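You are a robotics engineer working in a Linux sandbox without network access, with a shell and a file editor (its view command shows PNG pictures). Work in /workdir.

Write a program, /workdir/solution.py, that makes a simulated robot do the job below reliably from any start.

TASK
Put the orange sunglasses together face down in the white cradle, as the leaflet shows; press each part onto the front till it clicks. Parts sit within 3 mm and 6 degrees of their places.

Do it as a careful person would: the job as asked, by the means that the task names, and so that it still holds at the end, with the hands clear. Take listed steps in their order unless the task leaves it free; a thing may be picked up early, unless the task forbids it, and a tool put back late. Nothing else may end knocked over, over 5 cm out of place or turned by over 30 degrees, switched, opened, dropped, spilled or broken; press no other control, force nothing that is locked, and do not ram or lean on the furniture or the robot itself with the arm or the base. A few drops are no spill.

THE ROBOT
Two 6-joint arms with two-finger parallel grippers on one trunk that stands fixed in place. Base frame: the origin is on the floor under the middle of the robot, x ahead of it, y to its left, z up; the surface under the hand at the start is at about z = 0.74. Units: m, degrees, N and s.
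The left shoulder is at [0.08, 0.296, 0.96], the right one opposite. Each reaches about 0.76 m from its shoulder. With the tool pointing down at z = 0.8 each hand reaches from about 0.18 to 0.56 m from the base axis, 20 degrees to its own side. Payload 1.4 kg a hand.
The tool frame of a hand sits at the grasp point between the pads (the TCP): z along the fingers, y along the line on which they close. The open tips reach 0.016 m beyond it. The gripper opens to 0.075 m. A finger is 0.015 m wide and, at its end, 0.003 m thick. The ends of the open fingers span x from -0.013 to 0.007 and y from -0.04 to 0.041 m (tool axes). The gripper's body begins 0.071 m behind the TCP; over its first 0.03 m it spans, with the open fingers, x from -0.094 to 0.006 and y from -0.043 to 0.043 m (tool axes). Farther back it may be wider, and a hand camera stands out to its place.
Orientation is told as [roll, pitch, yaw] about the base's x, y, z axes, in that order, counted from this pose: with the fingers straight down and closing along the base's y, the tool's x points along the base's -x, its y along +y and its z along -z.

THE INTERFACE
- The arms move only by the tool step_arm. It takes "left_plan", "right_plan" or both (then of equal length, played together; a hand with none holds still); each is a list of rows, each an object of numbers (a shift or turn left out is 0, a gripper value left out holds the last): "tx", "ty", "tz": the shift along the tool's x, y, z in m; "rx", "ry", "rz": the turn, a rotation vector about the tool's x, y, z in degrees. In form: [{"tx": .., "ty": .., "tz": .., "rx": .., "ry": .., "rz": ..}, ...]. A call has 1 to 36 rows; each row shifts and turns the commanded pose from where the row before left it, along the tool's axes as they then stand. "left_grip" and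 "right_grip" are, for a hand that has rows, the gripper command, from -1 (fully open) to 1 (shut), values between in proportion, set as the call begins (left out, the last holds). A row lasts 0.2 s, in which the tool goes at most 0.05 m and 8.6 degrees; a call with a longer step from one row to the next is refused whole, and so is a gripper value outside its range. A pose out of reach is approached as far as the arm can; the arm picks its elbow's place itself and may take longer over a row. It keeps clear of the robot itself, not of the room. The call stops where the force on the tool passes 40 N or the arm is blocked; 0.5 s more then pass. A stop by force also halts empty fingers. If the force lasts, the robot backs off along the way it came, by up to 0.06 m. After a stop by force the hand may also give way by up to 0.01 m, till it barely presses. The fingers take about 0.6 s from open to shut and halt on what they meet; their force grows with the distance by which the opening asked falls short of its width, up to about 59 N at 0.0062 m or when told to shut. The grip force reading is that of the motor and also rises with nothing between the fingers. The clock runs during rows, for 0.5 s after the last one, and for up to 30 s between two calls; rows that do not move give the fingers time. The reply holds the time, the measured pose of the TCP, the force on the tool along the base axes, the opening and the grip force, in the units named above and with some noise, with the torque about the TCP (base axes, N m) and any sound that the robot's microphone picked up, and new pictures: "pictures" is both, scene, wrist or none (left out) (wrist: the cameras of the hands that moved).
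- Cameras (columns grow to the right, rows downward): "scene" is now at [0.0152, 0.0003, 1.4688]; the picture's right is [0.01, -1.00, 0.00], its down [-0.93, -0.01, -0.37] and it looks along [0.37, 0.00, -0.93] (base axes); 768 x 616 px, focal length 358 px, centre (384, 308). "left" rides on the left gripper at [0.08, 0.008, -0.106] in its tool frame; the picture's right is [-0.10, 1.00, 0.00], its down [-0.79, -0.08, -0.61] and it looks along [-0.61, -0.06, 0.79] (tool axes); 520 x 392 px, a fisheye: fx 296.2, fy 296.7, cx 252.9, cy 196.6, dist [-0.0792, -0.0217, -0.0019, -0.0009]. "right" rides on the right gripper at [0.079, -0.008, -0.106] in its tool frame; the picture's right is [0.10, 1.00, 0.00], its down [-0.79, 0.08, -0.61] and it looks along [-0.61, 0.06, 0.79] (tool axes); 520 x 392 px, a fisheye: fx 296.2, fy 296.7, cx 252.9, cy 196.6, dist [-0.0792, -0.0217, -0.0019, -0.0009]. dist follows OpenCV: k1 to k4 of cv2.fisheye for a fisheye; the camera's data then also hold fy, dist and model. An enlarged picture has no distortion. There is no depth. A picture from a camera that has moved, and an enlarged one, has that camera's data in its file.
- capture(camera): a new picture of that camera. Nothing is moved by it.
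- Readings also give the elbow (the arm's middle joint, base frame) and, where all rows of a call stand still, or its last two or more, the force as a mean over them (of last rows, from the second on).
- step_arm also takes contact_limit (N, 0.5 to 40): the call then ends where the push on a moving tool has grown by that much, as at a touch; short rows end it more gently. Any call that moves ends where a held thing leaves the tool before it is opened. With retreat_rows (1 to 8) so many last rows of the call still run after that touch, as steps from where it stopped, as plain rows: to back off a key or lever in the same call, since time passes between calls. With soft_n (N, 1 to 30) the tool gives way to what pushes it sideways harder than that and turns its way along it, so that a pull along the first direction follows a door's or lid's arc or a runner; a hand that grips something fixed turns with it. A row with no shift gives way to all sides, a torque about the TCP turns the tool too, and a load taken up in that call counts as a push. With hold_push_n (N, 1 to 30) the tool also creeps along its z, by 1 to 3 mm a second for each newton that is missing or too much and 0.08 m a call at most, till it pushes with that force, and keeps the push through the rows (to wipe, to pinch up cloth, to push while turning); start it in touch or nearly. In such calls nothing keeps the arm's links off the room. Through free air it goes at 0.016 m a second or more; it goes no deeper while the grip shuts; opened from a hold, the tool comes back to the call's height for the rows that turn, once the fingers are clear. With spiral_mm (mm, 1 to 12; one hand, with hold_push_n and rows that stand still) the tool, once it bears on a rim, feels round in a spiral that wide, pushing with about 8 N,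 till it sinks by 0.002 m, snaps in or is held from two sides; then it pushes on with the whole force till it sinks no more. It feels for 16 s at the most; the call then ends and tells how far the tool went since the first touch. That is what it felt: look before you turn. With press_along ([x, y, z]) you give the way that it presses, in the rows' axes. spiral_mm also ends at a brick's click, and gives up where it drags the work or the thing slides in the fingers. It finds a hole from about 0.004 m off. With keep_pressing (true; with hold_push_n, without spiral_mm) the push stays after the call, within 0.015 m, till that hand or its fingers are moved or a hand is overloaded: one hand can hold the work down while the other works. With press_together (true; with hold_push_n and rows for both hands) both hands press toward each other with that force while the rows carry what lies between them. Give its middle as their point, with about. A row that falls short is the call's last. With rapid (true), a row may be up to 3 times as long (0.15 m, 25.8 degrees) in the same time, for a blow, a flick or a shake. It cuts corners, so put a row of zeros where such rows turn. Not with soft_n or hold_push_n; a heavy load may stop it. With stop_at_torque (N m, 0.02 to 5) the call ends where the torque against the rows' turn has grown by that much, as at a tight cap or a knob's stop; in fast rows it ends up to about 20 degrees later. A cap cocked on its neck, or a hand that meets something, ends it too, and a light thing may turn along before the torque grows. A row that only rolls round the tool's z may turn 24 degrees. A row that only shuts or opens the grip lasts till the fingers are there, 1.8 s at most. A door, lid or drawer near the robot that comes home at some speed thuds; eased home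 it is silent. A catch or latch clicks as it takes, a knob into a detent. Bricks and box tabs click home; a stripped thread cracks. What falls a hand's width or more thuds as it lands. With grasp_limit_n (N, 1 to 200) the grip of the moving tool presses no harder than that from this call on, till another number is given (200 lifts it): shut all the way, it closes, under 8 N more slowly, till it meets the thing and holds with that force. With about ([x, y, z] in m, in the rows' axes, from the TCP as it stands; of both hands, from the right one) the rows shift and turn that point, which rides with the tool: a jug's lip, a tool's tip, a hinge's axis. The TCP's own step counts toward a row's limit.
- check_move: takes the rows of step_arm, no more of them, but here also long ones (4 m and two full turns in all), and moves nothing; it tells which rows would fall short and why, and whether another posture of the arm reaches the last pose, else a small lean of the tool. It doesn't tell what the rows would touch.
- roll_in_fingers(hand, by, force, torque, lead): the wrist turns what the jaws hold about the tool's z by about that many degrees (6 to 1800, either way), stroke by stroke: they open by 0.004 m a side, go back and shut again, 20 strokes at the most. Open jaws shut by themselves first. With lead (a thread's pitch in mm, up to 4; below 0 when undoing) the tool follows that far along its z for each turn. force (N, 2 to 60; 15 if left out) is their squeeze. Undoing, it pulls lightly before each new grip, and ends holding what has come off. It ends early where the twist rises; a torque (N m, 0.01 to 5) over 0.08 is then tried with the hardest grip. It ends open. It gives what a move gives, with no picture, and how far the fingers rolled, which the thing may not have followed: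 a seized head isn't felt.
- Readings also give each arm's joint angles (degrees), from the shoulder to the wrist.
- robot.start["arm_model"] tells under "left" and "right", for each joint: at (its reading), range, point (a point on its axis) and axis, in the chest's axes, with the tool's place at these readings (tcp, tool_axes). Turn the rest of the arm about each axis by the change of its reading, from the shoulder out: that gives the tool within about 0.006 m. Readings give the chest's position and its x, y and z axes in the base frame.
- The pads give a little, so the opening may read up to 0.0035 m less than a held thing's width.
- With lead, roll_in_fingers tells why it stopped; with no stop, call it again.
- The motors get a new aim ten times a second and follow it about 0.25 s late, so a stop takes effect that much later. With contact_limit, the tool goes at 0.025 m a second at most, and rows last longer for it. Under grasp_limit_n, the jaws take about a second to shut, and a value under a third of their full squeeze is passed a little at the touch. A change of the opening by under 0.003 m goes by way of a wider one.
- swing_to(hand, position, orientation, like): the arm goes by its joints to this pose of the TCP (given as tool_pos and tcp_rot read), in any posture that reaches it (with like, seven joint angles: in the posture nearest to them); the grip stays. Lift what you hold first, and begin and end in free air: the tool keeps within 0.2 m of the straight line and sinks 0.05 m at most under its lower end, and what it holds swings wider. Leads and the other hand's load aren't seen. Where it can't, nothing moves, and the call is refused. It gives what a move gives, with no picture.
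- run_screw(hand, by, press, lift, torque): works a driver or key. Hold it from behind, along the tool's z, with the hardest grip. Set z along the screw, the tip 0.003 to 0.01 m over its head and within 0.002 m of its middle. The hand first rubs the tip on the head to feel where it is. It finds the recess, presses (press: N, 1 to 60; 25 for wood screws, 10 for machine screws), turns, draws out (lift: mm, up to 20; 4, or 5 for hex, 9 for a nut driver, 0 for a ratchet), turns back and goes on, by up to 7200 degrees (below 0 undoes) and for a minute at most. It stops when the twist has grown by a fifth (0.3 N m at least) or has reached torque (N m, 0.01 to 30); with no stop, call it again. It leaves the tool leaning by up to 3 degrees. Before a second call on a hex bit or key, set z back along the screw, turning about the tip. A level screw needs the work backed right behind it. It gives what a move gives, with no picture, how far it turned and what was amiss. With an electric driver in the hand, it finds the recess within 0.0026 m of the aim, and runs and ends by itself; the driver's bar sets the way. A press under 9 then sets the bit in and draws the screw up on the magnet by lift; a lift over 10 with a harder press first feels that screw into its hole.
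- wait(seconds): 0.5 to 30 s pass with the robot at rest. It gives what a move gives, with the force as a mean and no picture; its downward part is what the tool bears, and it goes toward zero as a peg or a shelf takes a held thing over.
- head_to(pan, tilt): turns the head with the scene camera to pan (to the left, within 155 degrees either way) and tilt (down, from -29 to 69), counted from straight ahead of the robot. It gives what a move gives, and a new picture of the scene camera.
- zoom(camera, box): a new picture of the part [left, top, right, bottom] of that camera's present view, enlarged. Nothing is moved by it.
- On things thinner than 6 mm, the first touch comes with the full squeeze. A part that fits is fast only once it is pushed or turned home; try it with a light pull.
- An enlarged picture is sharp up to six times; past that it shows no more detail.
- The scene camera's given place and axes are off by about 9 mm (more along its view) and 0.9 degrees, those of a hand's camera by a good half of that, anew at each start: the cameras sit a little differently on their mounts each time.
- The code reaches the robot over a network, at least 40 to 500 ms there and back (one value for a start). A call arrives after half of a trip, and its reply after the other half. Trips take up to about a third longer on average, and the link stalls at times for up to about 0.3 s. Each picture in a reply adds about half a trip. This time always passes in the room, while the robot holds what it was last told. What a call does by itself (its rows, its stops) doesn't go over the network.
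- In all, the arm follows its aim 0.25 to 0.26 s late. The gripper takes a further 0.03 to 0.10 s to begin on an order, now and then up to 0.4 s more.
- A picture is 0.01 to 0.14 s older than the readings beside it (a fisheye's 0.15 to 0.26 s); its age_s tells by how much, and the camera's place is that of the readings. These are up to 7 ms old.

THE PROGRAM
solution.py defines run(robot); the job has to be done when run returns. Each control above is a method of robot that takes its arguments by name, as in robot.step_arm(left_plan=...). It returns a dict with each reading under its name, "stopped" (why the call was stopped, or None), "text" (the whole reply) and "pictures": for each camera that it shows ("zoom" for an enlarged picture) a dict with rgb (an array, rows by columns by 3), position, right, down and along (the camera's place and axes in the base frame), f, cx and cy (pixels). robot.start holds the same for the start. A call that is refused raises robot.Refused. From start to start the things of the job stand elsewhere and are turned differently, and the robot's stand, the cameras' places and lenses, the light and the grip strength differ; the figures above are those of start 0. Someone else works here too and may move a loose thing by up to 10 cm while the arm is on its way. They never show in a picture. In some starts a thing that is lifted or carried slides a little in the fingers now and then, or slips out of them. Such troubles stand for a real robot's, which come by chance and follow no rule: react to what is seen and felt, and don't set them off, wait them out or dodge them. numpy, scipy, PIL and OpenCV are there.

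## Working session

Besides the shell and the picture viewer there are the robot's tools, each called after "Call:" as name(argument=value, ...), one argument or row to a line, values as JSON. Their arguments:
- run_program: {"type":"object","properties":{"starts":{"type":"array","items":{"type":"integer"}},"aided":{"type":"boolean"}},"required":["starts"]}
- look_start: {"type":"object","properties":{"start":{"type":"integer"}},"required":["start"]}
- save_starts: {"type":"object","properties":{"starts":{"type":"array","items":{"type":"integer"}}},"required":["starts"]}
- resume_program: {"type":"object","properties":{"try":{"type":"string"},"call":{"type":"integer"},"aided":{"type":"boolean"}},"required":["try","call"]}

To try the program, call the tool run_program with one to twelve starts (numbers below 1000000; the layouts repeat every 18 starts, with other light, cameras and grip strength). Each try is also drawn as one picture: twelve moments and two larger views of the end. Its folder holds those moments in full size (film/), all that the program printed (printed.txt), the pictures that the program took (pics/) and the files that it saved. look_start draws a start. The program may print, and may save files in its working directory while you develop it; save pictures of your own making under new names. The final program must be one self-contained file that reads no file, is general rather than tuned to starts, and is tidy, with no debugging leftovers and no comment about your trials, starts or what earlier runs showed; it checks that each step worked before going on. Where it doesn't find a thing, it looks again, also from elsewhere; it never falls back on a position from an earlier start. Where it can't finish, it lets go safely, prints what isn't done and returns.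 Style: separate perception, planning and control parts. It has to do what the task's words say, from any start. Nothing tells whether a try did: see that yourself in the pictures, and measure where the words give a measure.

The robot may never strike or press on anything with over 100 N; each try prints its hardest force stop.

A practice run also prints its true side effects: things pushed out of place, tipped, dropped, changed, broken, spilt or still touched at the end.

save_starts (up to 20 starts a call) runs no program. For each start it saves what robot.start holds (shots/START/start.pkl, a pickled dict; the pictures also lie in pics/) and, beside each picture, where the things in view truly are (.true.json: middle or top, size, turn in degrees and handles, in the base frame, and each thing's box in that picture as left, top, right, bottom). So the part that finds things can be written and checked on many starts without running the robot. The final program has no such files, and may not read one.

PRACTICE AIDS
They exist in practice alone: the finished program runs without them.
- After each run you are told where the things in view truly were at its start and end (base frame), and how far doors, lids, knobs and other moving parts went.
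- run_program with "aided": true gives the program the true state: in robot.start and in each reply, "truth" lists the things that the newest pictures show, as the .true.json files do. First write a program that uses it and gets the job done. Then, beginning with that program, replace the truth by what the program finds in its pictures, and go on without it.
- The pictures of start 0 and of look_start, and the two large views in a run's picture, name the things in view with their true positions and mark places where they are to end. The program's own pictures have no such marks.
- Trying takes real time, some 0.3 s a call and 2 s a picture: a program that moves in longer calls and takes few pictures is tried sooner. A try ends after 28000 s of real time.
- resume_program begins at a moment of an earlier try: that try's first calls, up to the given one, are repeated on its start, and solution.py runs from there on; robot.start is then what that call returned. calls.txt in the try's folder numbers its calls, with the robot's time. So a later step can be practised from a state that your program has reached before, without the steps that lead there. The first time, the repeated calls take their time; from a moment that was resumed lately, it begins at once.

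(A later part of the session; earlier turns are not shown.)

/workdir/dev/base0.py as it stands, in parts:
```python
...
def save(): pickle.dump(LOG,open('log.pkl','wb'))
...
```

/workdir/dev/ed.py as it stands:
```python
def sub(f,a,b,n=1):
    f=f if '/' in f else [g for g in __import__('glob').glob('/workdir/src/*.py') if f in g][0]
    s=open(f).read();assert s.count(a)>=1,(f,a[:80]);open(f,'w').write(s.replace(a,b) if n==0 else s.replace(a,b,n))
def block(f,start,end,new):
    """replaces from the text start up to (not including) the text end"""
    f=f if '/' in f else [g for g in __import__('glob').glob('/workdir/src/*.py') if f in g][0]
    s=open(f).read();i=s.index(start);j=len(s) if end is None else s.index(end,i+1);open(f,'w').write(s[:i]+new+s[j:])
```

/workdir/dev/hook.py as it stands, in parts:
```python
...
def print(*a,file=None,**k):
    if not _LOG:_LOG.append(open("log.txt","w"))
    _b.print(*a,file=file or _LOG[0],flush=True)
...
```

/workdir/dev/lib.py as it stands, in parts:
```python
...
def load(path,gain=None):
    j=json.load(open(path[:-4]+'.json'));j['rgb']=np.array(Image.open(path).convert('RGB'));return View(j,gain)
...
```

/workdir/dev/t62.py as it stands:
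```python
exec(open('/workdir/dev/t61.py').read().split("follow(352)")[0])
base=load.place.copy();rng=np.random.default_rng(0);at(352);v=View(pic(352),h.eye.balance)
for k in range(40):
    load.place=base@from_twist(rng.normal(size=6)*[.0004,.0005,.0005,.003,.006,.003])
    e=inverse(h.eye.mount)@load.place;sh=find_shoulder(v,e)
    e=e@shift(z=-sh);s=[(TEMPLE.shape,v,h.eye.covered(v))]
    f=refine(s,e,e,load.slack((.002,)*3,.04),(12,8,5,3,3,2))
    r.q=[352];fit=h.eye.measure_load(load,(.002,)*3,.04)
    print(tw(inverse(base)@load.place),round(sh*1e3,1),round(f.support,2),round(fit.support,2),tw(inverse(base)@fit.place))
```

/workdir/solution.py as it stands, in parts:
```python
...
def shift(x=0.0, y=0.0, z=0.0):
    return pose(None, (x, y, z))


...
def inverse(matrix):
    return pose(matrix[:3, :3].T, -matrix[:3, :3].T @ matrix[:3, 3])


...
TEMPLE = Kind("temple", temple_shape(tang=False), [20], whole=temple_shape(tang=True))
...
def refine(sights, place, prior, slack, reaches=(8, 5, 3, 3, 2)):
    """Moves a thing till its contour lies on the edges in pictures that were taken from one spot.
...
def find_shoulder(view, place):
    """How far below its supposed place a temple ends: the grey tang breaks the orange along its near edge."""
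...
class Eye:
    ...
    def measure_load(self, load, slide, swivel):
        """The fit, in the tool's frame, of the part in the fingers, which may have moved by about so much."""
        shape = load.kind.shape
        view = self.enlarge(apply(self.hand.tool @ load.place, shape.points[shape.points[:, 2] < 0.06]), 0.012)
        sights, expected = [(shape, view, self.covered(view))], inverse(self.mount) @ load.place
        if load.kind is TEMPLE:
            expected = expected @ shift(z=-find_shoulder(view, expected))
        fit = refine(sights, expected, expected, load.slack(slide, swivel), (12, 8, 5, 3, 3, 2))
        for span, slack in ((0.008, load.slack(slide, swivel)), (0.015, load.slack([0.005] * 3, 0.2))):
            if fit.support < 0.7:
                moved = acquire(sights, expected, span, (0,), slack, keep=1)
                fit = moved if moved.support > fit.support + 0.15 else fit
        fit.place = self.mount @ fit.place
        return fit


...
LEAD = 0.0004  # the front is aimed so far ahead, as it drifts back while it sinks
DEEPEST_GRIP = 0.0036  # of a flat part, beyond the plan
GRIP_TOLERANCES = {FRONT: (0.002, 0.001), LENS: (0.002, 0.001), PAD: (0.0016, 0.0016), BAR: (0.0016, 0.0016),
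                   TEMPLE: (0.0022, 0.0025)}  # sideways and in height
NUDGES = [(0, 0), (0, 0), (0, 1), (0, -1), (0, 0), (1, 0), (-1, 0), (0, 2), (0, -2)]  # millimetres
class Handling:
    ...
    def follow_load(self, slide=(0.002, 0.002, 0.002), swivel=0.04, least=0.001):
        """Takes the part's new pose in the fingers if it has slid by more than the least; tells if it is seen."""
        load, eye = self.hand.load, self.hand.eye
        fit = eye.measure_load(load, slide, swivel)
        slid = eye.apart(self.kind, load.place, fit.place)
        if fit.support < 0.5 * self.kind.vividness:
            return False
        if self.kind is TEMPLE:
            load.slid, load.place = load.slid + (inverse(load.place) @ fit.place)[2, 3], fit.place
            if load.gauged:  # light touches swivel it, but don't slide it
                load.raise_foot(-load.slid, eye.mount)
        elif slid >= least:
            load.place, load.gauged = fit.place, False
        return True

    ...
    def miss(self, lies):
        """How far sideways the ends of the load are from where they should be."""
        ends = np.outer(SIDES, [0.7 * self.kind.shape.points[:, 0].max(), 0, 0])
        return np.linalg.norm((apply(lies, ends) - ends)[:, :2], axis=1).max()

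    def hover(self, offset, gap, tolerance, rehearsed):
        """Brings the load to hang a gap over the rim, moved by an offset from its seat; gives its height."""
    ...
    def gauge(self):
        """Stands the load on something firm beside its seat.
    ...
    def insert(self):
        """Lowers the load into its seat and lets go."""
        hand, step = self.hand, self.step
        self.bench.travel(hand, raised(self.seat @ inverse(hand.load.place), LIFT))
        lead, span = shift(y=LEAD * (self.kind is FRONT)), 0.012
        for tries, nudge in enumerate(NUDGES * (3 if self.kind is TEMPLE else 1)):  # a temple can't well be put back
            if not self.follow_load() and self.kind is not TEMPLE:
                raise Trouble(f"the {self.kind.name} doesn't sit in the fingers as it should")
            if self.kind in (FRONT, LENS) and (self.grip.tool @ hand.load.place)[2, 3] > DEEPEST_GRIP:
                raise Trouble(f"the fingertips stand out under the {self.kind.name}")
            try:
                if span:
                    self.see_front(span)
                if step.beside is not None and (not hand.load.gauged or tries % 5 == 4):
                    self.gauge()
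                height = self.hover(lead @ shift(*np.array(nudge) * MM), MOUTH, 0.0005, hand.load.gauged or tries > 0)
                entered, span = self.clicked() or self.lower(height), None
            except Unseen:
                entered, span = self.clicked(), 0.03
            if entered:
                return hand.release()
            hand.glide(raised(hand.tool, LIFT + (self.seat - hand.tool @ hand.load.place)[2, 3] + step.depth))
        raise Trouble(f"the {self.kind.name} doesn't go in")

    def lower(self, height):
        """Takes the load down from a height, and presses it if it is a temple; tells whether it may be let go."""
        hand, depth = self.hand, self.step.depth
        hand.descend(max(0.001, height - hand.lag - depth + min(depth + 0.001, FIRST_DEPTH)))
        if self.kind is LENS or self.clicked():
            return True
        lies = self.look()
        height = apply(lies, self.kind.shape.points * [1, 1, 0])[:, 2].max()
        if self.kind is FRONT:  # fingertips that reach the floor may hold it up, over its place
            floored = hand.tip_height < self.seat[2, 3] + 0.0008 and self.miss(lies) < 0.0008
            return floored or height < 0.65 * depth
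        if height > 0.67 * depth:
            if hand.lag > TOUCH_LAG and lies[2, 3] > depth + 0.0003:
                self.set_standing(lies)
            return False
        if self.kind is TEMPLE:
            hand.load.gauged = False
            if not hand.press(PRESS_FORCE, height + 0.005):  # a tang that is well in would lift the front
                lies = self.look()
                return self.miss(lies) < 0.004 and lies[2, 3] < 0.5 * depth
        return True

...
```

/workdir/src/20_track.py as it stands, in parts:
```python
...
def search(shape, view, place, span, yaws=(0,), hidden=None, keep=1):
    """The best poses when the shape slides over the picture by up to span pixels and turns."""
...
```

View /workdir/runs/048_start3004/pics/352_zoom.png

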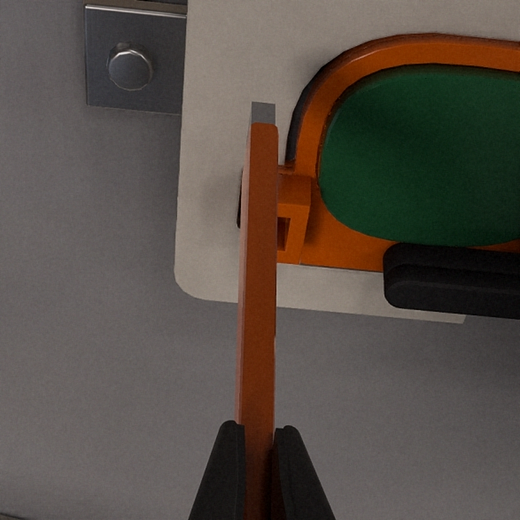

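```bash
cd /workdir; python3 - <<'EOF'
import glob,re,numpy as np
sup=[]
for f in sorted(glob.glob('runs/04[3-7]_*/log.txt')):
    cur='';prev=[];L=open(f).read().split('\n')
    for i,l in enumerate(L):
        if ' == ' in l: cur=l
        if 'temple' not in cur: continue
        m=re.search(r'\] load ([\d.]+) ([\d.]+)',l)
        if m:
            sup.append(float(m[1]))
            if float(m[2])>2.5 or float(m[1])<0.6: print(f[5:18],l[:150])
        if ' press ' in l and l.rstrip().endswith(' 0') and ' press ' not in L[i+1]: print('NOCLICK',f[5:18],l,'|',L[i+1][:90])
print(len(sup),np.percentile(sup,[0,1,5,25,50]))
EOF
```

```text
NOCLICK 044_start2025 [409 f363 p169] press 11.3 [-0.3, 0.6, 24.2] 0 | [415 f368 p171] locate 0.69 157 (368.9,-10.7,776.8 yaw -90.1 tilt 0.6)
045_start2028 [315 f294 p140] load 0.45 0.5 0.0041 [-0.4  0.   0.6 -0.   0.2  0.1] [-1.1 -0.3 -0.4  0.4  0.6  0.4]
045_start2028 [318 f301 p142] load 0.5 0.4 0.0041 [-0.3  0.   0.3 -0.   0.4  0.1] [-1.1  0.2 -1.5  0.4  0.8  0.4]
045_start2030 [264 f219 p114] load 0.89 2.8 0.0042 [ 0.1  0.  -3.4 -0.  -0.1 -0. ] [-0.3 -2.9 -3.6 -0.3  0.1 -0.2]
045_start2033 [264 f244 p118] load 0.95 3.4 0.0043 [-0.   0.  -3.9  0.  -0.1 -0.1] [-0.2  0.8 -5.6 -0.   0.  -0.2]
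045_start2033 [304 f292 p138] load 0.53 0.3 0.004 [-0.3  0.   0.3 -0.   0.3  0.1] [-0.7  0.3 -1.   0.2  0.4  0.4]
045_start2033 [307 f299 p140] load 0.56 0.0 0.004 [-0.   0.  -0.  -0.   0.1  0.1] [-0.7  0.  -0.5 -0.   0.5  0.4]
046_start2032 [242 f190 p102] load 0.5 1.3 0.0042 [-1.   0.   1.7  0.   0.5 -0. ] [-0.2 -0.2  0.4  0.3 -0.1 -0.2]
046_start2032 [247 f201 p105] load 0.45 0.8 0.0042 [ 1.3  0.   0.1 -0.  -0.5 -0. ] [ 1.1 -0.2  0.5  0.3 -0.6 -0.2]
046_start2032 [250 f208 p107] load 0.5 0.8 0.0042 [ 1.1  0.  -0.8 -0.  -0.6 -0.1] [ 1.2  2.1 -4.5  0.3 -0.6 -0.3]
046_start2040 [295 f234 p122] load 0.91 3.3 0.0043 [-0.4  0.  -3.8 -0.   0.3 -0. ] [-0.1  1.9 -4.5  0.2  0.  -0.2]
047_start2046 [311 f284 p134] load 0.54 0.2 0.004 [-0.1  0.   0.2 -0.   0.1  0.1] [-0.5 -0.9 -2.5  0.3  0.4  0.4]
047_start2046 [314 f291 p136] load 0.54 0.2 0.004 [-0.2  0.   0.2 -0.   0.3  0.1] [-0.7 -1.4 -1.6 -0.1  0.7  0.5]
047_start2051 [304 f289 p128] load 0.87 3.1 0.0042 [ 0.1  0.  -3.7 -0.  -0.2 -0.1] [ 0.1  0.  -5.5  0.1 -0.1 -0.2]
047_start2054 [243 f218 p111] load 0.95 6.7 0.0041 [ 0.2  0.  -9.5 -0.  -0.1  0.1] [  0.2  -1.4 -11.6   0.1  -0.1   0.1]
047_start2058 [268 f214 p115] load 0.89 4.0 0.0044 [ 0.   0.  -4.9 -0.  -0.1 -0.1] [-0.2  0.4 -5.8  0.1  0.1 -0.3]
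300 [0.45   0.5    0.6695 0.82   0.9   ]
```

```bash
cd /workdir; cat > /tmp/e3.py <<'EOF'
exec(open('/workdir/dev/ed.py').read())
sub('35_eye','''        if load.kind is TEMPLE:
            expected = expected @ shift(z=-find_shoulder(view, expected))
        fit = refine(sights, expected, expected, load.slack(slide, swivel), (12, 8, 5, 3, 3, 2))
        for span, slack in ((0.008, load.slack(slide, swivel)), (0.015, load.slack([0.005] * 3, 0.2))):
''','''        searches = [(0.008, load.slack(slide, swivel)), (0.015, load.slack([0.005] * 3, 0.2))]
        if load.kind is TEMPLE:  # its long sides would fit anywhere along it
            expected, searches = expected @ shift(z=-find_shoulder(view, expected)), []
        fit = refine(sights, expected, expected, load.slack(slide, swivel), (12, 8, 5, 3, 3, 2))
        for span, slack in searches:
''')
sub('60_job','''            load.slid, load.place = load.slid + (inverse(load.place) @ fit.place)[2, 3], fit.place
            if load.gauged:  # light touches swivel it, but don't slide it
''','''            load.slid, load.place = load.slid + (inverse(load.place) @ fit.place)[2, 3], fit.place
            load.gauged = load.gauged and abs(load.slid) < LIGHT_SLIDE
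            if load.gauged:  # light touches swivel it, but don't slide it
''')
sub('60_job','''DEEPEST_GRIP = 0.0036  # of a flat part, beyond the plan
''','''DEEPEST_GRIP = 0.0036  # of a flat part, beyond the plan
LIGHT_SLIDE = 0.0025  # a temple that seems to have slid farther is gauged anew
''')
sub('60_job','''                    self.gauge()
                height = self.hover(''','''                    self.gauge()
                    if not hand.load.gauged:
                        continue
                height = self.hover(''')
sub('60_job','''                return self.miss(lies) < 0.004 and lies[2, 3] < 0.5 * depth
''','''                return self.miss(lies) < 0.004 and -0.002 < lies[2, 3] < 0.5 * depth
''')
EOF
python3 /tmp/e3.py; python3 dev/final.py; python3 dev/t62.py | tail -40 | awk -F'[][]' '{print $3, $4}' | sort -k3 | awk '{print $1,$2,$3,$4,$5,$6}' | tr '\n' ';'; grep -n "def insert" -A28 solution.py; grep -n "def gauge" -A26 solution.py
```

```text
2277 lines; longest 120
unused def run
unused def __getattr__
unused local find {'point'}
-0.8 0.63 0.63 -0.3 -0.1 0.2;-0.4 0.65 0.65 -0.2 -0.1 0.2;0.6 0.65 0.65 -0.2 -0.1 0.2;-1.0 0.65 0.65 -0.2 -0.3 0.5;-0.0 0.66 0.66 -0.2 -0.6 0.8;1.0 0.66 0.66 -0.3 0.6 -0.8;-1.2 0.67 0.67 -0.2 -0.5 0.7;0.6 0.68 0.68 -0.3 0.7 -0.8;-0.4 0.69 0.69 -0.2 0.1 -0.;-0.4 0.69 0.69 -0.2 0.1 -0.1;-0.0 0.69 0.69 -0.2 0.2 -0.2;0.4 0.69 0.69 -0.2 0.2 -0.2;0.4 0.69 0.69 -0.2 0.5 -0.6;-1.2 0.69 0.69 -0.2 -0.3 0.4;-0.0 0.69 0.69 -0.3 0.4 -0.4;-0.6 0.7 0.7 -0.1 -0.5 0.7;-0.4 0.7 0.7 -0.1 -0.5 0.7;-1.8 0.7 0.7 -0.1 -0.6 0.8;-0.0 0.7 0.7 -0.2 -0.4 0.6;0.2 0.71 0.71 -0.1 -0.1 0.1;-0.4 0.71 0.71 -0.1 -0.2 0.4;-0.2 0.71 0.71 -0.2 0.1 -0.1;-0.2 0.72 0.72 -0.1 -0. 0.1;-1.0 0.72 0.72 -0.1 -0.1 0.1;1.2 0.72 0.72 -0.2 0.5 -0.6;0.4 0.72 0.72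 -0.2 0.5 -0.6;1.2 0.72 0.72 -0.2 0.7 -0.9;-0.8 0.72 0.72 -0.2 -0. 0.1;0.8 0.72 0.72 -0.3 0.8 -1.;1.2 0.72 0.72 -0.3 1. -1.3;1.0 0.72 0.72 -0.3 1.2 -1.5;-0.0 0.73 0.73 -0.1 -0.1 0.1;0.6 0.73 0.73 -0.1 -0.3 0.4;0.6 0.73 0.73 -0.2 0.3 -0.4;-0.0 0.73 0.73 -0.2 0.3 -0.4;0.6 0.73 0.73 -0.2 0.4 -0.5;0.4 0.73 0.73 -0.2 0.4 -0.6;1.0 0.73 0.73 -0.2 0.7 -0.8;1.0 0.73 0.73 -0.2 0.7 -0.9;-1.4 0.74 0.74 -0.1 -0.2 0.3;2087:    def insert(self):
2088-        """Lowers the load into its seat and lets go."""
2089-        hand, step = self.hand, self.step
2090-        self.bench.travel(hand, raised(self.seat @ inverse(hand.load.place), LIFT))
2091-        lead, span = shift(y=LEAD * (self.kind is FRONT)), 0.012
2092-        for tries, nudge in enumerate(NUDGES * (3 if self.kind is TEMPLE else 1)):  # a temple can't well be put back
2093-            if not self.follow_load() and self.kind is not TEMPLE:
2094-                raise Trouble(f"the {self.kind.name} doesn't sit in the fingers as it should")
2095-            if self.kind in (FRONT, LENS) and (self.grip.tool @ hand.load.place)[2, 3] > DEEPEST_GRIP:
2096-                raise Trouble(f"the fingertips stand out under the {self.kind.name}")
2097-            try:
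2098-                if span:
2099-                    self.see_front(span)
2100-                if step.beside is not None and (not hand.load.gauged or tries % 5 == 4):
2101-                    self.gauge()
2102-                    if not hand.load.gauged:
2103-                        continue
2104-                height = self.hover(lead @ shift(*np.array(nudge) * MM), MOUTH, 0.0005, hand.load.gauged or tries > 0)
2105-                entered, span = self.clicked() or self.lower(height), None
2106-            except Unseen:
2107-                entered, span = self.clicked(), 0.03
2108-            if entered:
2109-                return hand.release()
2110-            hand.glide(raised(hand.tool, LIFT + (self.seat - hand.tool @ hand.load.place)[2, 3] + step.depth))
2111-        raise Trouble(f"the {self.kind.name} doesn't go in")
2112-
2113-    def lower(self, height):
2114-        """Takes the load down from a height, and presses it if it is a temple; tells whether it may be let go."""
2115-        hand, depth = self.hand, self.step.depth
2059:    def gauge(self):
2060-        """Stands the load on something firm beside its seat.
2061-
2062-        A picture tells badly how far away a small thing is, which would put it off sideways as much as in
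2063-        height. Standing, its height is known, so its pose can be set right along the camera's ray.
2064-        """
2065-        hand, step = self.hand, self.step
2066-        facing = turn("z", self.grip.heading)
2067-        beside = facing @ step.beside @ inverse(facing)
2068-        height = self.hover(beside, 0.0045, step.leeway, False)
2069-        if not hand.land(height - hand.lag - step.depth):
2070-            raise Trouble(f"the {self.kind.name} touches nothing")
2071-        if self.kind is TEMPLE:
2072-            self.follow_load()
2073-        self.set_standing(self.look(beside))
2074-        if self.kind is TEMPLE:
2075-            hand.glide(raised(hand.tool, LIFT))
2076-            self.follow_load()
2077-
2078-    def set_standing(self, lies):
2079-        """Corrects the load's pose, which was seen to lie so while it stood at the height of the rim."""
2080-        load = self.hand.load
2081-        load.raise_foot(np.clip(self.step.depth - lies[2, 3], -0.015, 0.015), self.hand.eye.mount)
2082-        load.gauged = True
2083-
2084-    def clicked(self):
2085-        return self.hand.robot.clicks > self.clicks_before
```

```bash
cd /workdir; mkdir -p dev/src_049; cp src/*.py dev/src_049/; cp solution.py dev/final_049.py; python3 -m py_compile solution.py
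```

```text
(no output)
```

Call:
run_program(
  starts=[3012,3013,3014,3015,3016,3017,3018,3019,3020,3021,3022,3023],
)

```text
start 3012: the program ran to its end; ended at 852 s after 376 calls; force stops 0; side effects: none; picture: runs/049_start3012/film.png
truly, at the start (base frame, m): frame front middle [0.555, 0.397, 0.771], turned -108.0 degrees; sun lens middle [0.374, 0.441, 0.766], turned -57.0 degrees; sun lens middle [0.424, 0.366, 0.766], turned -57.0 degrees; nose pad middle [0.398, -0.165, 0.746], turned -68.0 degrees; brow bar middle [0.488, 0.063, 0.746], turned -127.0 degrees; temple arm middle [0.463, -0.025, 0.82], turned -79.0 degrees; temple arm middle [0.474, -0.084, 0.82], turned -79.0 degrees; lens holder middle [0.399, 0.404, 0.752], turned -57.0 degrees; frame rest middle [0.552, 0.398, 0.752], turned -108.0 degrees; temple holder middle [0.477, -0.052, 0.75], turned -79.0 degrees
truly, at the end (base frame, m): frame front middle [0.41, 0.149, 0.769], turned -90.0 degrees; sun lens middle [0.407, 0.115, 0.767], turned 89.0 degrees; sun lens middle [0.408, 0.184, 0.767], turned 89.0 degrees; nose pad middle [0.412, 0.149, 0.773], turned -90.0 degrees; brow bar middle [0.433, 0.149, 0.773], turned -90.0 degrees; temple arm middle [0.414, 0.217, 0.836], turned -90.0 degrees; temple arm middle [0.413, 0.082, 0.836], turned -91.0 degrees; lens holder middle [0.399, 0.404, 0.752], turned -57.0 degrees; frame rest middle [0.552, 0.398, 0.752], turned -108.0 degrees

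start 3013: the program ran to its end; ended at 736 s after 359 calls; force stops 0; side effects: none; picture: runs/049_start3013/film.png
truly, at the start (base frame, m): frame front middle [0.612, 0.302, 0.771], turned -73.0 degrees; sun lens middle [0.502, 0.377, 0.766], turned -101.0 degrees; sun lens middle [0.484, 0.289, 0.766], turned -101.0 degrees; nose pad middle [0.608, -0.051, 0.746], turned -75.0 degrees; brow bar middle [0.419, -0.011, 0.746], turned 122.0 degrees; temple arm middle [0.456, -0.183, 0.82], turned -79.0 degrees; temple arm middle [0.467, -0.242, 0.82], turned -79.0 degrees; temple holder middle [0.47, -0.211, 0.75], turned -79.0 degrees; lens holder middle [0.493, 0.333, 0.752], turned -101.0 degrees; head block middle [0.467, 0.8, 0.766], turned -90.0 degrees
truly, at the end (base frame, m): frame front middle [0.511, 0.05, 0.769], turned -90.0 degrees; sun lens middle [0.508, 0.016, 0.767], turned 91.0 degrees; sun lens middle [0.508, 0.085, 0.767], turned 89.0 degrees; nose pad middle [0.513, 0.05, 0.773], turned -89.0 degrees; brow bar middle [0.534, 0.05, 0.773], turned 90.0 degrees; temple arm middle [0.514, 0.118, 0.836], turned -90.0 degrees; temple arm middle [0.514, -0.017, 0.836], turned -90.0 degrees; lens holder middle [0.493, 0.333, 0.752], turned -101.0 degrees; head block middle [0.467, 0.8, 0.766], turned -90.0 degrees; temple holder middle [0.47, -0.211, 0.75], turned -79.0 degrees
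Setback with the nose pad: the nose pad is not where it was.

start 3014: the program ran to its end; ended at 595 s after 298 calls; force stops 0; side effects: none; picture: runs/049_start3014/film.png
truly, at the start (base frame, m): frame front middle [0.44, 0.28, 0.771], turned -104.0 degrees; sun lens middle [0.229, 0.324, 0.766], turned -82.0 degrees; sun lens middle [0.241, 0.235, 0.766], turned -82.0 degrees; nose pad middle [0.448, 0.031, 0.746], turned -121.0 degrees; brow bar middle [0.285, -0.198, 0.746], turned 151.0 degrees; temple arm middle [0.419, -0.188, 0.82], turned -82.0 degrees; temple arm middle [0.427, -0.248, 0.82], turned -82.0 degrees; lens holder middle [0.235, 0.279, 0.752], turned -82.0 degrees; frame rest middle [0.437, 0.281, 0.752], turned -104.0 degrees; temple holder middle [0.432, -0.217, 0.75], turned -82.0 degrees; leaflet middle [0.661, 0.079, 0.873], turned -85.0 degrees
truly, at the end (base frame, m): frame front middle [0.361, 0.051, 0.769], turned -90.0 degrees; sun lens middle [0.358, 0.016, 0.767], turned -91.0 degrees; sun lens middle [0.358, 0.085, 0.767], turned -89.0 degrees; nose pad middle [0.363, 0.051, 0.773], turned -89.0 degrees; brow bar middle [0.384, 0.051, 0.773], turned -90.0 degrees; temple arm middle [0.363, 0.118, 0.836], turned -90.0 degrees; temple arm middle [0.364, -0.017, 0.836], turned -90.0 degrees; lens holder middle [0.235, 0.279, 0.752], turned -82.0 degrees; head block middle [0.317, 0.8, 0.766], turned -90.0 degrees; frame rest middle [0.437, 0.281, 0.752], turned -104.0 degrees; temple bar middle [0.385, 0.78, 0.748], turned -90.0 degrees; temple holder middle [0.432, -0.217, 0.75], turned -82.0 degrees; temple bar middle [0.439, 0.78, 0.748], turned -90.0 degrees; temple bar middle [0.493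, 0.78, 0.748], turned -90.0 degrees

start 3015: the program ran to its end; ended at 781 s after 326 calls; force stops 0; side effects: none; picture: runs/049_start3015/film.png
truly, at the start (base frame, m): frame front middle [0.422, 0.308, 0.771], turned -87.0 degrees; sun lens middle [0.226, 0.322, 0.766], turned -95.0 degrees; sun lens middle [0.219, 0.233, 0.766], turned -95.0 degrees; nose pad middle [0.211, -0.074, 0.746], turned -67.0 degrees; brow bar middle [0.446, -0.024, 0.746], turned 48.0 degrees; temple arm middle [0.304, -0.175, 0.82], turned -96.0 degrees; temple arm middle [0.298, -0.235, 0.82], turned -96.0 degrees; temple holder middle [0.31, -0.206, 0.75], turned -96.0 degrees; lens holder middle [0.222, 0.277, 0.752], turned -95.0 degrees; frame rest middle [0.419, 0.307, 0.752], turned -87.0 degrees; leaflet middle [0.598, 0.051, 0.873], turned -89.0 degrees
truly, at the end (base frame, m): frame front middle [0.36, 0.051, 0.769], turned -90.0 degrees; sun lens middle [0.357, 0.016, 0.767], turned 90.0 degrees; sun lens middle [0.357, 0.085, 0.767], turned -88.0 degrees; nose pad middle [0.362, 0.051, 0.773], turned -90.0 degrees; brow bar middle [0.383, 0.051, 0.773], turned 90.0 degrees; temple arm middle [0.363, 0.118, 0.836], turned -90.0 degrees; temple arm middle [0.364, -0.017, 0.836], turned -91.0 degrees; lens holder middle [0.222, 0.277, 0.752], turned -95.0 degrees; frame rest middle [0.419, 0.307, 0.752], turned -87.0 degrees; temple holder middle [0.31, -0.206, 0.75], turned -96.0 degrees; temple bar middle [0.385, 0.78, 0.748], turned -90.0 degrees

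start 3016: the program ran to its end; ended at 776 s after 364 calls; force stops 0; side effects: none; picture: runs/049_start3016/film.png
truly, at the start (base frame, m): frame front middle [0.578, 0.262, 0.771], turned -72.0 degrees; sun lens middle [0.434, 0.251, 0.766], turned -76.0 degrees; sun lens middle [0.455, 0.164, 0.766], turned -76.0 degrees; nose pad middle [0.495, -0.347, 0.746], turned 16.0 degrees; brow bar middle [0.383, -0.209, 0.746], turned -134.0 degrees; temple arm middle [0.602, -0.173, 0.82], turned -84.0 degrees; temple arm middle [0.609, -0.233, 0.82], turned -84.0 degrees; lens holder middle [0.445, 0.208, 0.752], turned -76.0 degrees; head block middle [0.467, 0.75, 0.766], turned -90.0 degrees; frame rest middle [0.575, 0.261, 0.752], turned -72.0 degrees; temple bar middle [0.535, 0.73, 0.748], turned -90.0 degrees
truly, at the end (base frame, m): frame front middle [0.511, 0.001, 0.769], turned -90.0 degrees; sun lens middle [0.508, -0.034, 0.767], turned -89.0 degrees; sun lens middle [0.508, 0.035, 0.767], turned -90.0 degrees; nose pad middle [0.513, 0.001, 0.773], turned -89.0 degrees; brow bar middle [0.534, 0.001, 0.773], turned -90.0 degrees; temple arm middle [0.513, 0.069, 0.836], turned -90.0 degrees; temple arm middle [0.514, -0.066, 0.836], turned -90.0 degrees; head block middle [0.467, 0.75, 0.766], turned -90.0 degrees; lens holder middle [0.445, 0.208, 0.752], turned -76.0 degrees; tier beam middle [0.412, 0.829, 0.752], turned -90.0 degrees; temple bar middle [0.535, 0.73, 0.748], turned -90.0 degrees
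Setback with the left lens: the lens slipped out of the fingers.

start 3017: the program ran to its end; ended at 660 s after 305 calls; force stops 0; side effects: none; picture: runs/049_start3017/film.png
truly, at the start (base frame, m): frame front middle [0.528, 0.248, 0.771], turned -90.0 degrees; sun lens middle [0.424, 0.413, 0.766], turned -99.0 degrees; sun lens middle [0.41, 0.324, 0.766], turned -99.0 degrees; nose pad middle [0.554, 0.13, 0.746], turned 43.0 degrees; brow bar middle [0.322, 0.237, 0.746], turned -169.0 degrees; temple arm middle [0.498, -0.07, 0.82], turned -108.0 degrees; temple arm middle [0.479, -0.127, 0.82], turned -108.0 degrees; lens holder middle [0.417, 0.369, 0.752], turned -99.0 degrees; frame rest middle [0.525, 0.248, 0.752], turned -90.0 degrees; temple holder middle [0.497, -0.102, 0.75], turned -108.0 degrees
truly, at the end (base frame, m): frame front middle [0.41, 0.1, 0.769], turned -91.0 degrees; sun lens middle [0.407, 0.066, 0.767], turned 89.0 degrees; sun lens middle [0.407, 0.135, 0.767], turned 90.0 degrees; nose pad middle [0.412, 0.1, 0.773], turned -91.0 degrees; brow bar middle [0.433, 0.1, 0.773], turned 89.0 degrees; temple arm middle [0.414, 0.167, 0.836], turned -90.0 degrees; temple arm middle [0.412, 0.033, 0.836], turned -91.0 degrees; lens holder middle [0.417, 0.369, 0.752], turned -99.0 degrees

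start 3018: the program ran to its end; ended at 645 s after 318 calls; force stops 0; side effects: none; picture: runs/049_start3018/film.png
truly, at the start (base frame, m): frame front middle [0.446, 0.255, 0.771], turned -122.0 degrees; sun lens middle [0.277, 0.285, 0.766], turned -94.0 degrees; sun lens middle [0.271, 0.195, 0.766], turned -94.0 degrees; nose pad middle [0.22, -0.011, 0.746], turned 178.0 degrees; brow bar middle [0.476, -0.072, 0.746], turned -128.0 degrees; temple arm middle [0.37, -0.153, 0.82], turned -86.0 degrees; temple arm middle [0.374, -0.213, 0.82], turned -86.0 degrees; lens holder middle [0.274, 0.24, 0.752], turned -94.0 degrees; frame rest middle [0.443, 0.256, 0.752], turned -122.0 degrees; temple holder middle [0.381, -0.182, 0.75], turned -86.0 degrees; leaflet middle [0.659, 0.125, 0.873], turned -95.0 degrees
truly, at the end (base frame, m): frame front middle [0.359, 0.049, 0.769], turned -90.0 degrees; sun lens middle [0.356, 0.015, 0.767], turned -89.0 degrees; sun lens middle [0.357, 0.084, 0.767], turned 89.0 degrees; nose pad middle [0.362, 0.049, 0.773], turned -90.0 degrees; brow bar middle [0.382, 0.049, 0.773], turned -90.0 degrees; temple arm middle [0.363, 0.117, 0.836], turned -90.0 degrees; temple arm middle [0.362, -0.018, 0.836], turned -90.0 degrees; lens holder middle [0.274, 0.24, 0.752], turned -94.0 degrees; head block middle [0.317, 0.8, 0.766], turned -90.0 degrees; temple bar middle [0.385, 0.78, 0.748], turned -90.0 degrees; frame rest middle [0.443, 0.256, 0.752], turned -122.0 degrees; temple holder middle [0.381, -0.182, 0.75], turned -86.0 degrees; temple bar middle [0.439, 0.78, 0.748], turned -90.0 degrees; temple bar middle [0.493, 0.78, 0.748], turned -90.0 degrees

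start 3019: the program ran to its end; ended at 864 s after 383 calls; force stops 0; side effects: none; picture: runs/049_start3019/film.png
truly, at the start (base frame, m): frame front middle [0.519, 0.207, 0.771], turned -80.0 degrees; sun lens middle [0.361, 0.191, 0.766], turned -127.0 degrees; sun lens middle [0.306, 0.119, 0.766], turned -127.0 degrees; nose pad middle [0.345, -0.06, 0.746], turned -49.0 degrees; brow bar middle [0.661, -0.301, 0.746], turned 27.0 degrees; temple arm middle [0.492, -0.185, 0.82], turned -100.0 degrees; temple arm middle [0.481, -0.244, 0.82], turned -100.0 degrees; lens holder middle [0.334, 0.155, 0.752], turned -127.0 degrees; frame rest middle [0.516, 0.207, 0.752], turned -80.0 degrees; temple holder middle [0.495, -0.216, 0.75], turned -100.0 degrees
truly, at the end (base frame, m): frame front middle [0.46, 0.0, 0.769], turned -90.0 degrees; sun lens middle [0.457, -0.034, 0.767], turned 89.0 degrees; sun lens middle [0.457, 0.035, 0.767], turned -90.0 degrees; nose pad middle [0.462, 0.0, 0.773], turned -90.0 degrees; brow bar middle [0.483, 0.0, 0.773], turned 90.0 degrees; temple arm middle [0.464, 0.068, 0.836], turned -90.0 degrees; temple arm middle [0.463, -0.067, 0.836], turned -90.0 degrees; head block middle [0.417, 0.75, 0.766], turned -90.0 degrees; temple bar middle [0.485, 0.73, 0.748], turned -90.0 degrees; lens holder middle [0.334, 0.155, 0.752], turned -127.0 degrees; temple holder middle [0.495, -0.216, 0.75], turned -100.0 degrees; temple bar middle [0.539, 0.73, 0.748], turned -90.0 degrees
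Setback with the front: the front lies on the cradle's wall.

start 3020: the program ran to its end; ended at 737 s after 334 calls; force stops 0; side effects: none; picture: runs/049_start3020/film.png
truly, at the start (base frame, m): frame front middle [0.463, 0.416, 0.771], turned -102.0 degrees; sun lens middle [0.277, 0.355, 0.766], turned -56.0 degrees; sun lens middle [0.327, 0.28, 0.766], turned -56.0 degrees; nose pad middle [0.254, 0.066, 0.746], turned -107.0 degrees; brow bar middle [0.3, -0.073, 0.746], turned 141.0 degrees; temple arm middle [0.445, -0.052, 0.82], turned -99.0 degrees; temple arm middle [0.436, -0.112, 0.82], turned -99.0 degrees; lens holder middle [0.302, 0.318, 0.752], turned -56.0 degrees; frame rest middle [0.46, 0.417, 0.752], turned -102.0 degrees; temple holder middle [0.45, -0.083, 0.75], turned -99.0 degrees; leaflet middle [0.698, 0.152, 0.873], turned -80.0 degrees
truly, at the end (base frame, m): frame front middle [0.41, 0.15, 0.769], turned -90.0 degrees; sun lens middle [0.408, 0.115, 0.767], turned 91.0 degrees; sun lens middle [0.407, 0.184, 0.767], turned 90.0 degrees; nose pad middle [0.413, 0.15, 0.773], turned -90.0 degrees; brow bar middle [0.433, 0.15, 0.773], turned -90.0 degrees; temple arm middle [0.413, 0.217, 0.836], turned -89.0 degrees; temple arm middle [0.414, 0.082, 0.836], turned -90.0 degrees; lens holder middle [0.302, 0.318, 0.752], turned -56.0 degrees; frame rest middle [0.46, 0.417, 0.752], turned -102.0 degrees

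start 3021: the program ran to its end; ended at 762 s after 403 calls; force stops 0; side effects: none; picture: runs/049_start3021/film.png
truly, at the start (base frame, m): frame front middle [0.537, 0.211, 0.771], turned -93.0 degrees; sun lens middle [0.391, 0.308, 0.766], turned -114.0 degrees; sun lens middle [0.354, 0.225, 0.766], turned -114.0 degrees; nose pad middle [0.323, 0.124, 0.746], turned 19.0 degrees; brow bar middle [0.295, -0.02, 0.746], turned -145.0 degrees; temple arm middle [0.499, -0.115, 0.82], turned -72.0 degrees; temple arm middle [0.517, -0.172, 0.82], turned -72.0 degrees; lens holder middle [0.373, 0.267, 0.752], turned -114.0 degrees; head block middle [0.367, 0.8, 0.766], turned -90.0 degrees; temple bar middle [0.435, 0.78, 0.748], turned -90.0 degrees; temple holder middle [0.516, -0.14, 0.75], turned -72.0 degrees
truly, at the end (base frame, m): frame front middle [0.409, 0.051, 0.769], turned -90.0 degrees; sun lens middle [0.406, 0.016, 0.767], turned 91.0 degrees; sun lens middle [0.406, 0.085, 0.767], turned 90.0 degrees; nose pad middle [0.411, 0.051, 0.773], turned -89.0 degrees; brow bar middle [0.432, 0.051, 0.773], turned 90.0 degrees; temple arm middle [0.412, 0.118, 0.836], turned -90.0 degrees; temple arm middle [0.412, -0.017, 0.836], turned -90.0 degrees; lens holder middle [0.373, 0.267, 0.752], turned -114.0 degrees; temple bar middle [0.489, 0.78, 0.748], turned -90.0 degrees
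Setback with the left lens: the left lens didn't click.

start 3022: the program ran to its end; ended at 838 s after 402 calls; force stops 0; side effects: none; picture: runs/049_start3022/film.png
truly, at the start (base frame, m): frame front middle [0.507, 0.356, 0.771], turned -59.0 degrees; sun lens middle [0.325, 0.368, 0.766], turned -111.0 degrees; sun lens middle [0.292, 0.284, 0.766], turned -111.0 degrees; nose pad middle [0.473, 0.143, 0.746], turned 61.0 degrees; brow bar middle [0.302, 0.058, 0.746], turned -105.0 degrees; temple arm middle [0.34, -0.064, 0.82], turned -53.0 degrees; temple arm middle [0.376, -0.112, 0.82], turned -53.0 degrees; lens holder middle [0.308, 0.326, 0.752], turned -111.0 degrees; frame rest middle [0.505, 0.354, 0.752], turned -59.0 degrees; temple holder middle [0.365, -0.083, 0.75], turned -53.0 degrees
truly, at the end (base frame, m): frame front middle [0.41, 0.101, 0.769], turned -90.0 degrees; sun lens middle [0.407, 0.067, 0.767], turned 91.0 degrees; sun lens middle [0.407, 0.135, 0.767], turned 89.0 degrees; nose pad middle [0.412, 0.101, 0.773], turned -90.0 degrees; brow bar middle [0.433, 0.101, 0.773], turned -89.0 degrees; temple arm middle [0.412, 0.168, 0.836], turned -89.0 degrees; temple arm middle [0.413, 0.034, 0.836], turned -91.0 degrees; lens holder middle [0.308, 0.326, 0.752], turned -111.0 degrees; frame rest middle [0.505, 0.354, 0.752], turned -59.0 degrees; head block middle [0.367, 0.85, 0.766], turned -90.0 degrees

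start 3023: the program ran to its end; ended at 717 s after 354 calls; force stops 0; side effects: none; picture: runs/049_start3023/film.png
truly, at the start (base frame, m): frame front middle [0.406, 0.313, 0.771], turned -98.0 degrees; sun lens middle [0.246, 0.35, 0.766], turned -64.0 degrees; sun lens middle [0.285, 0.269, 0.766], turned -64.0 degrees; nose pad middle [0.276, -0.031, 0.746], turned 0.0 degrees; brow bar middle [0.208, -0.241, 0.746], turned -147.0 degrees; temple arm middle [0.41, -0.127, 0.82], turned -117.0 degrees; temple arm middle [0.383, -0.18, 0.82], turned -117.0 degrees; frame rest middle [0.403, 0.313, 0.752], turned -98.0 degrees; lens holder middle [0.265, 0.309, 0.752], turned -64.0 degrees; leaflet middle [0.651, 0.031, 0.873], turned -101.0 degrees; temple holder middle [0.404, -0.157, 0.75], turned -117.0 degrees
truly, at the end (base frame, m): frame front middle [0.36, 0.1, 0.769], turned -90.0 degrees; sun lens middle [0.357, 0.066, 0.767], turned -90.0 degrees; sun lens middle [0.357, 0.135, 0.767], turned -90.0 degrees; nose pad middle [0.362, 0.1, 0.773], turned -90.0 degrees; brow bar middle [0.383, 0.1, 0.773], turned 90.0 degrees; temple arm middle [0.363, 0.168, 0.836], turned -89.0 degrees; temple arm middle [0.363, 0.033, 0.836], turned -90.0 degrees; lens holder middle [0.265, 0.309, 0.752], turned -64.0 degrees; frame rest middle [0.403, 0.313, 0.752], turned -98.0 degrees; head block middle [0.317, 0.85, 0.766], turned -90.0 degrees; temple holder middle [0.404, -0.157, 0.75], turned -117.0 degrees
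```

```bash
cd /workdir; cmp solution.py dev/final_049.py && echo same; for d in runs/049_start*; do echo "$d: $(cat $d/printed.txt | tr '\n' ' ')"; done; python3 - <<'EOF'
import glob,os
from PIL import Image,ImageDraw
out=Image.new('RGB',(4*460,3*347))
for i,d in enumerate(sorted(glob.glob('runs/049_start*'))):
    f=[f for f in sorted(glob.glob(d+'/pics/*.png')) if f.endswith(('left.png','right.png'))][-1]
    im=Image.open(f).convert('RGB').resize((460,347));ImageDraw.Draw(im).text((3,3),d[-4:]+' '+os.path.basename(f),fill=(255,255,0));out.paste(im,(i%4*460,i//4*347))
out.save('pics/ends049.png')
EOF
```

```text
same
runs/049_start3012: 
runs/049_start3013: Setback with the nose pad: the nose pad is not where it was. 
runs/049_start3014: 
runs/049_start3015: 
runs/049_start3016: Setback with the left lens: the lens slipped out of the fingers. 
runs/049_start3017: 
runs/049_start3018: 
runs/049_start3019: Setback with the front: the front lies on the cradle's wall. 
runs/049_start3020: 
runs/049_start3021: Setback with the left lens: the left lens didn't click. 
runs/049_start3022: 
runs/049_start3023: 
```

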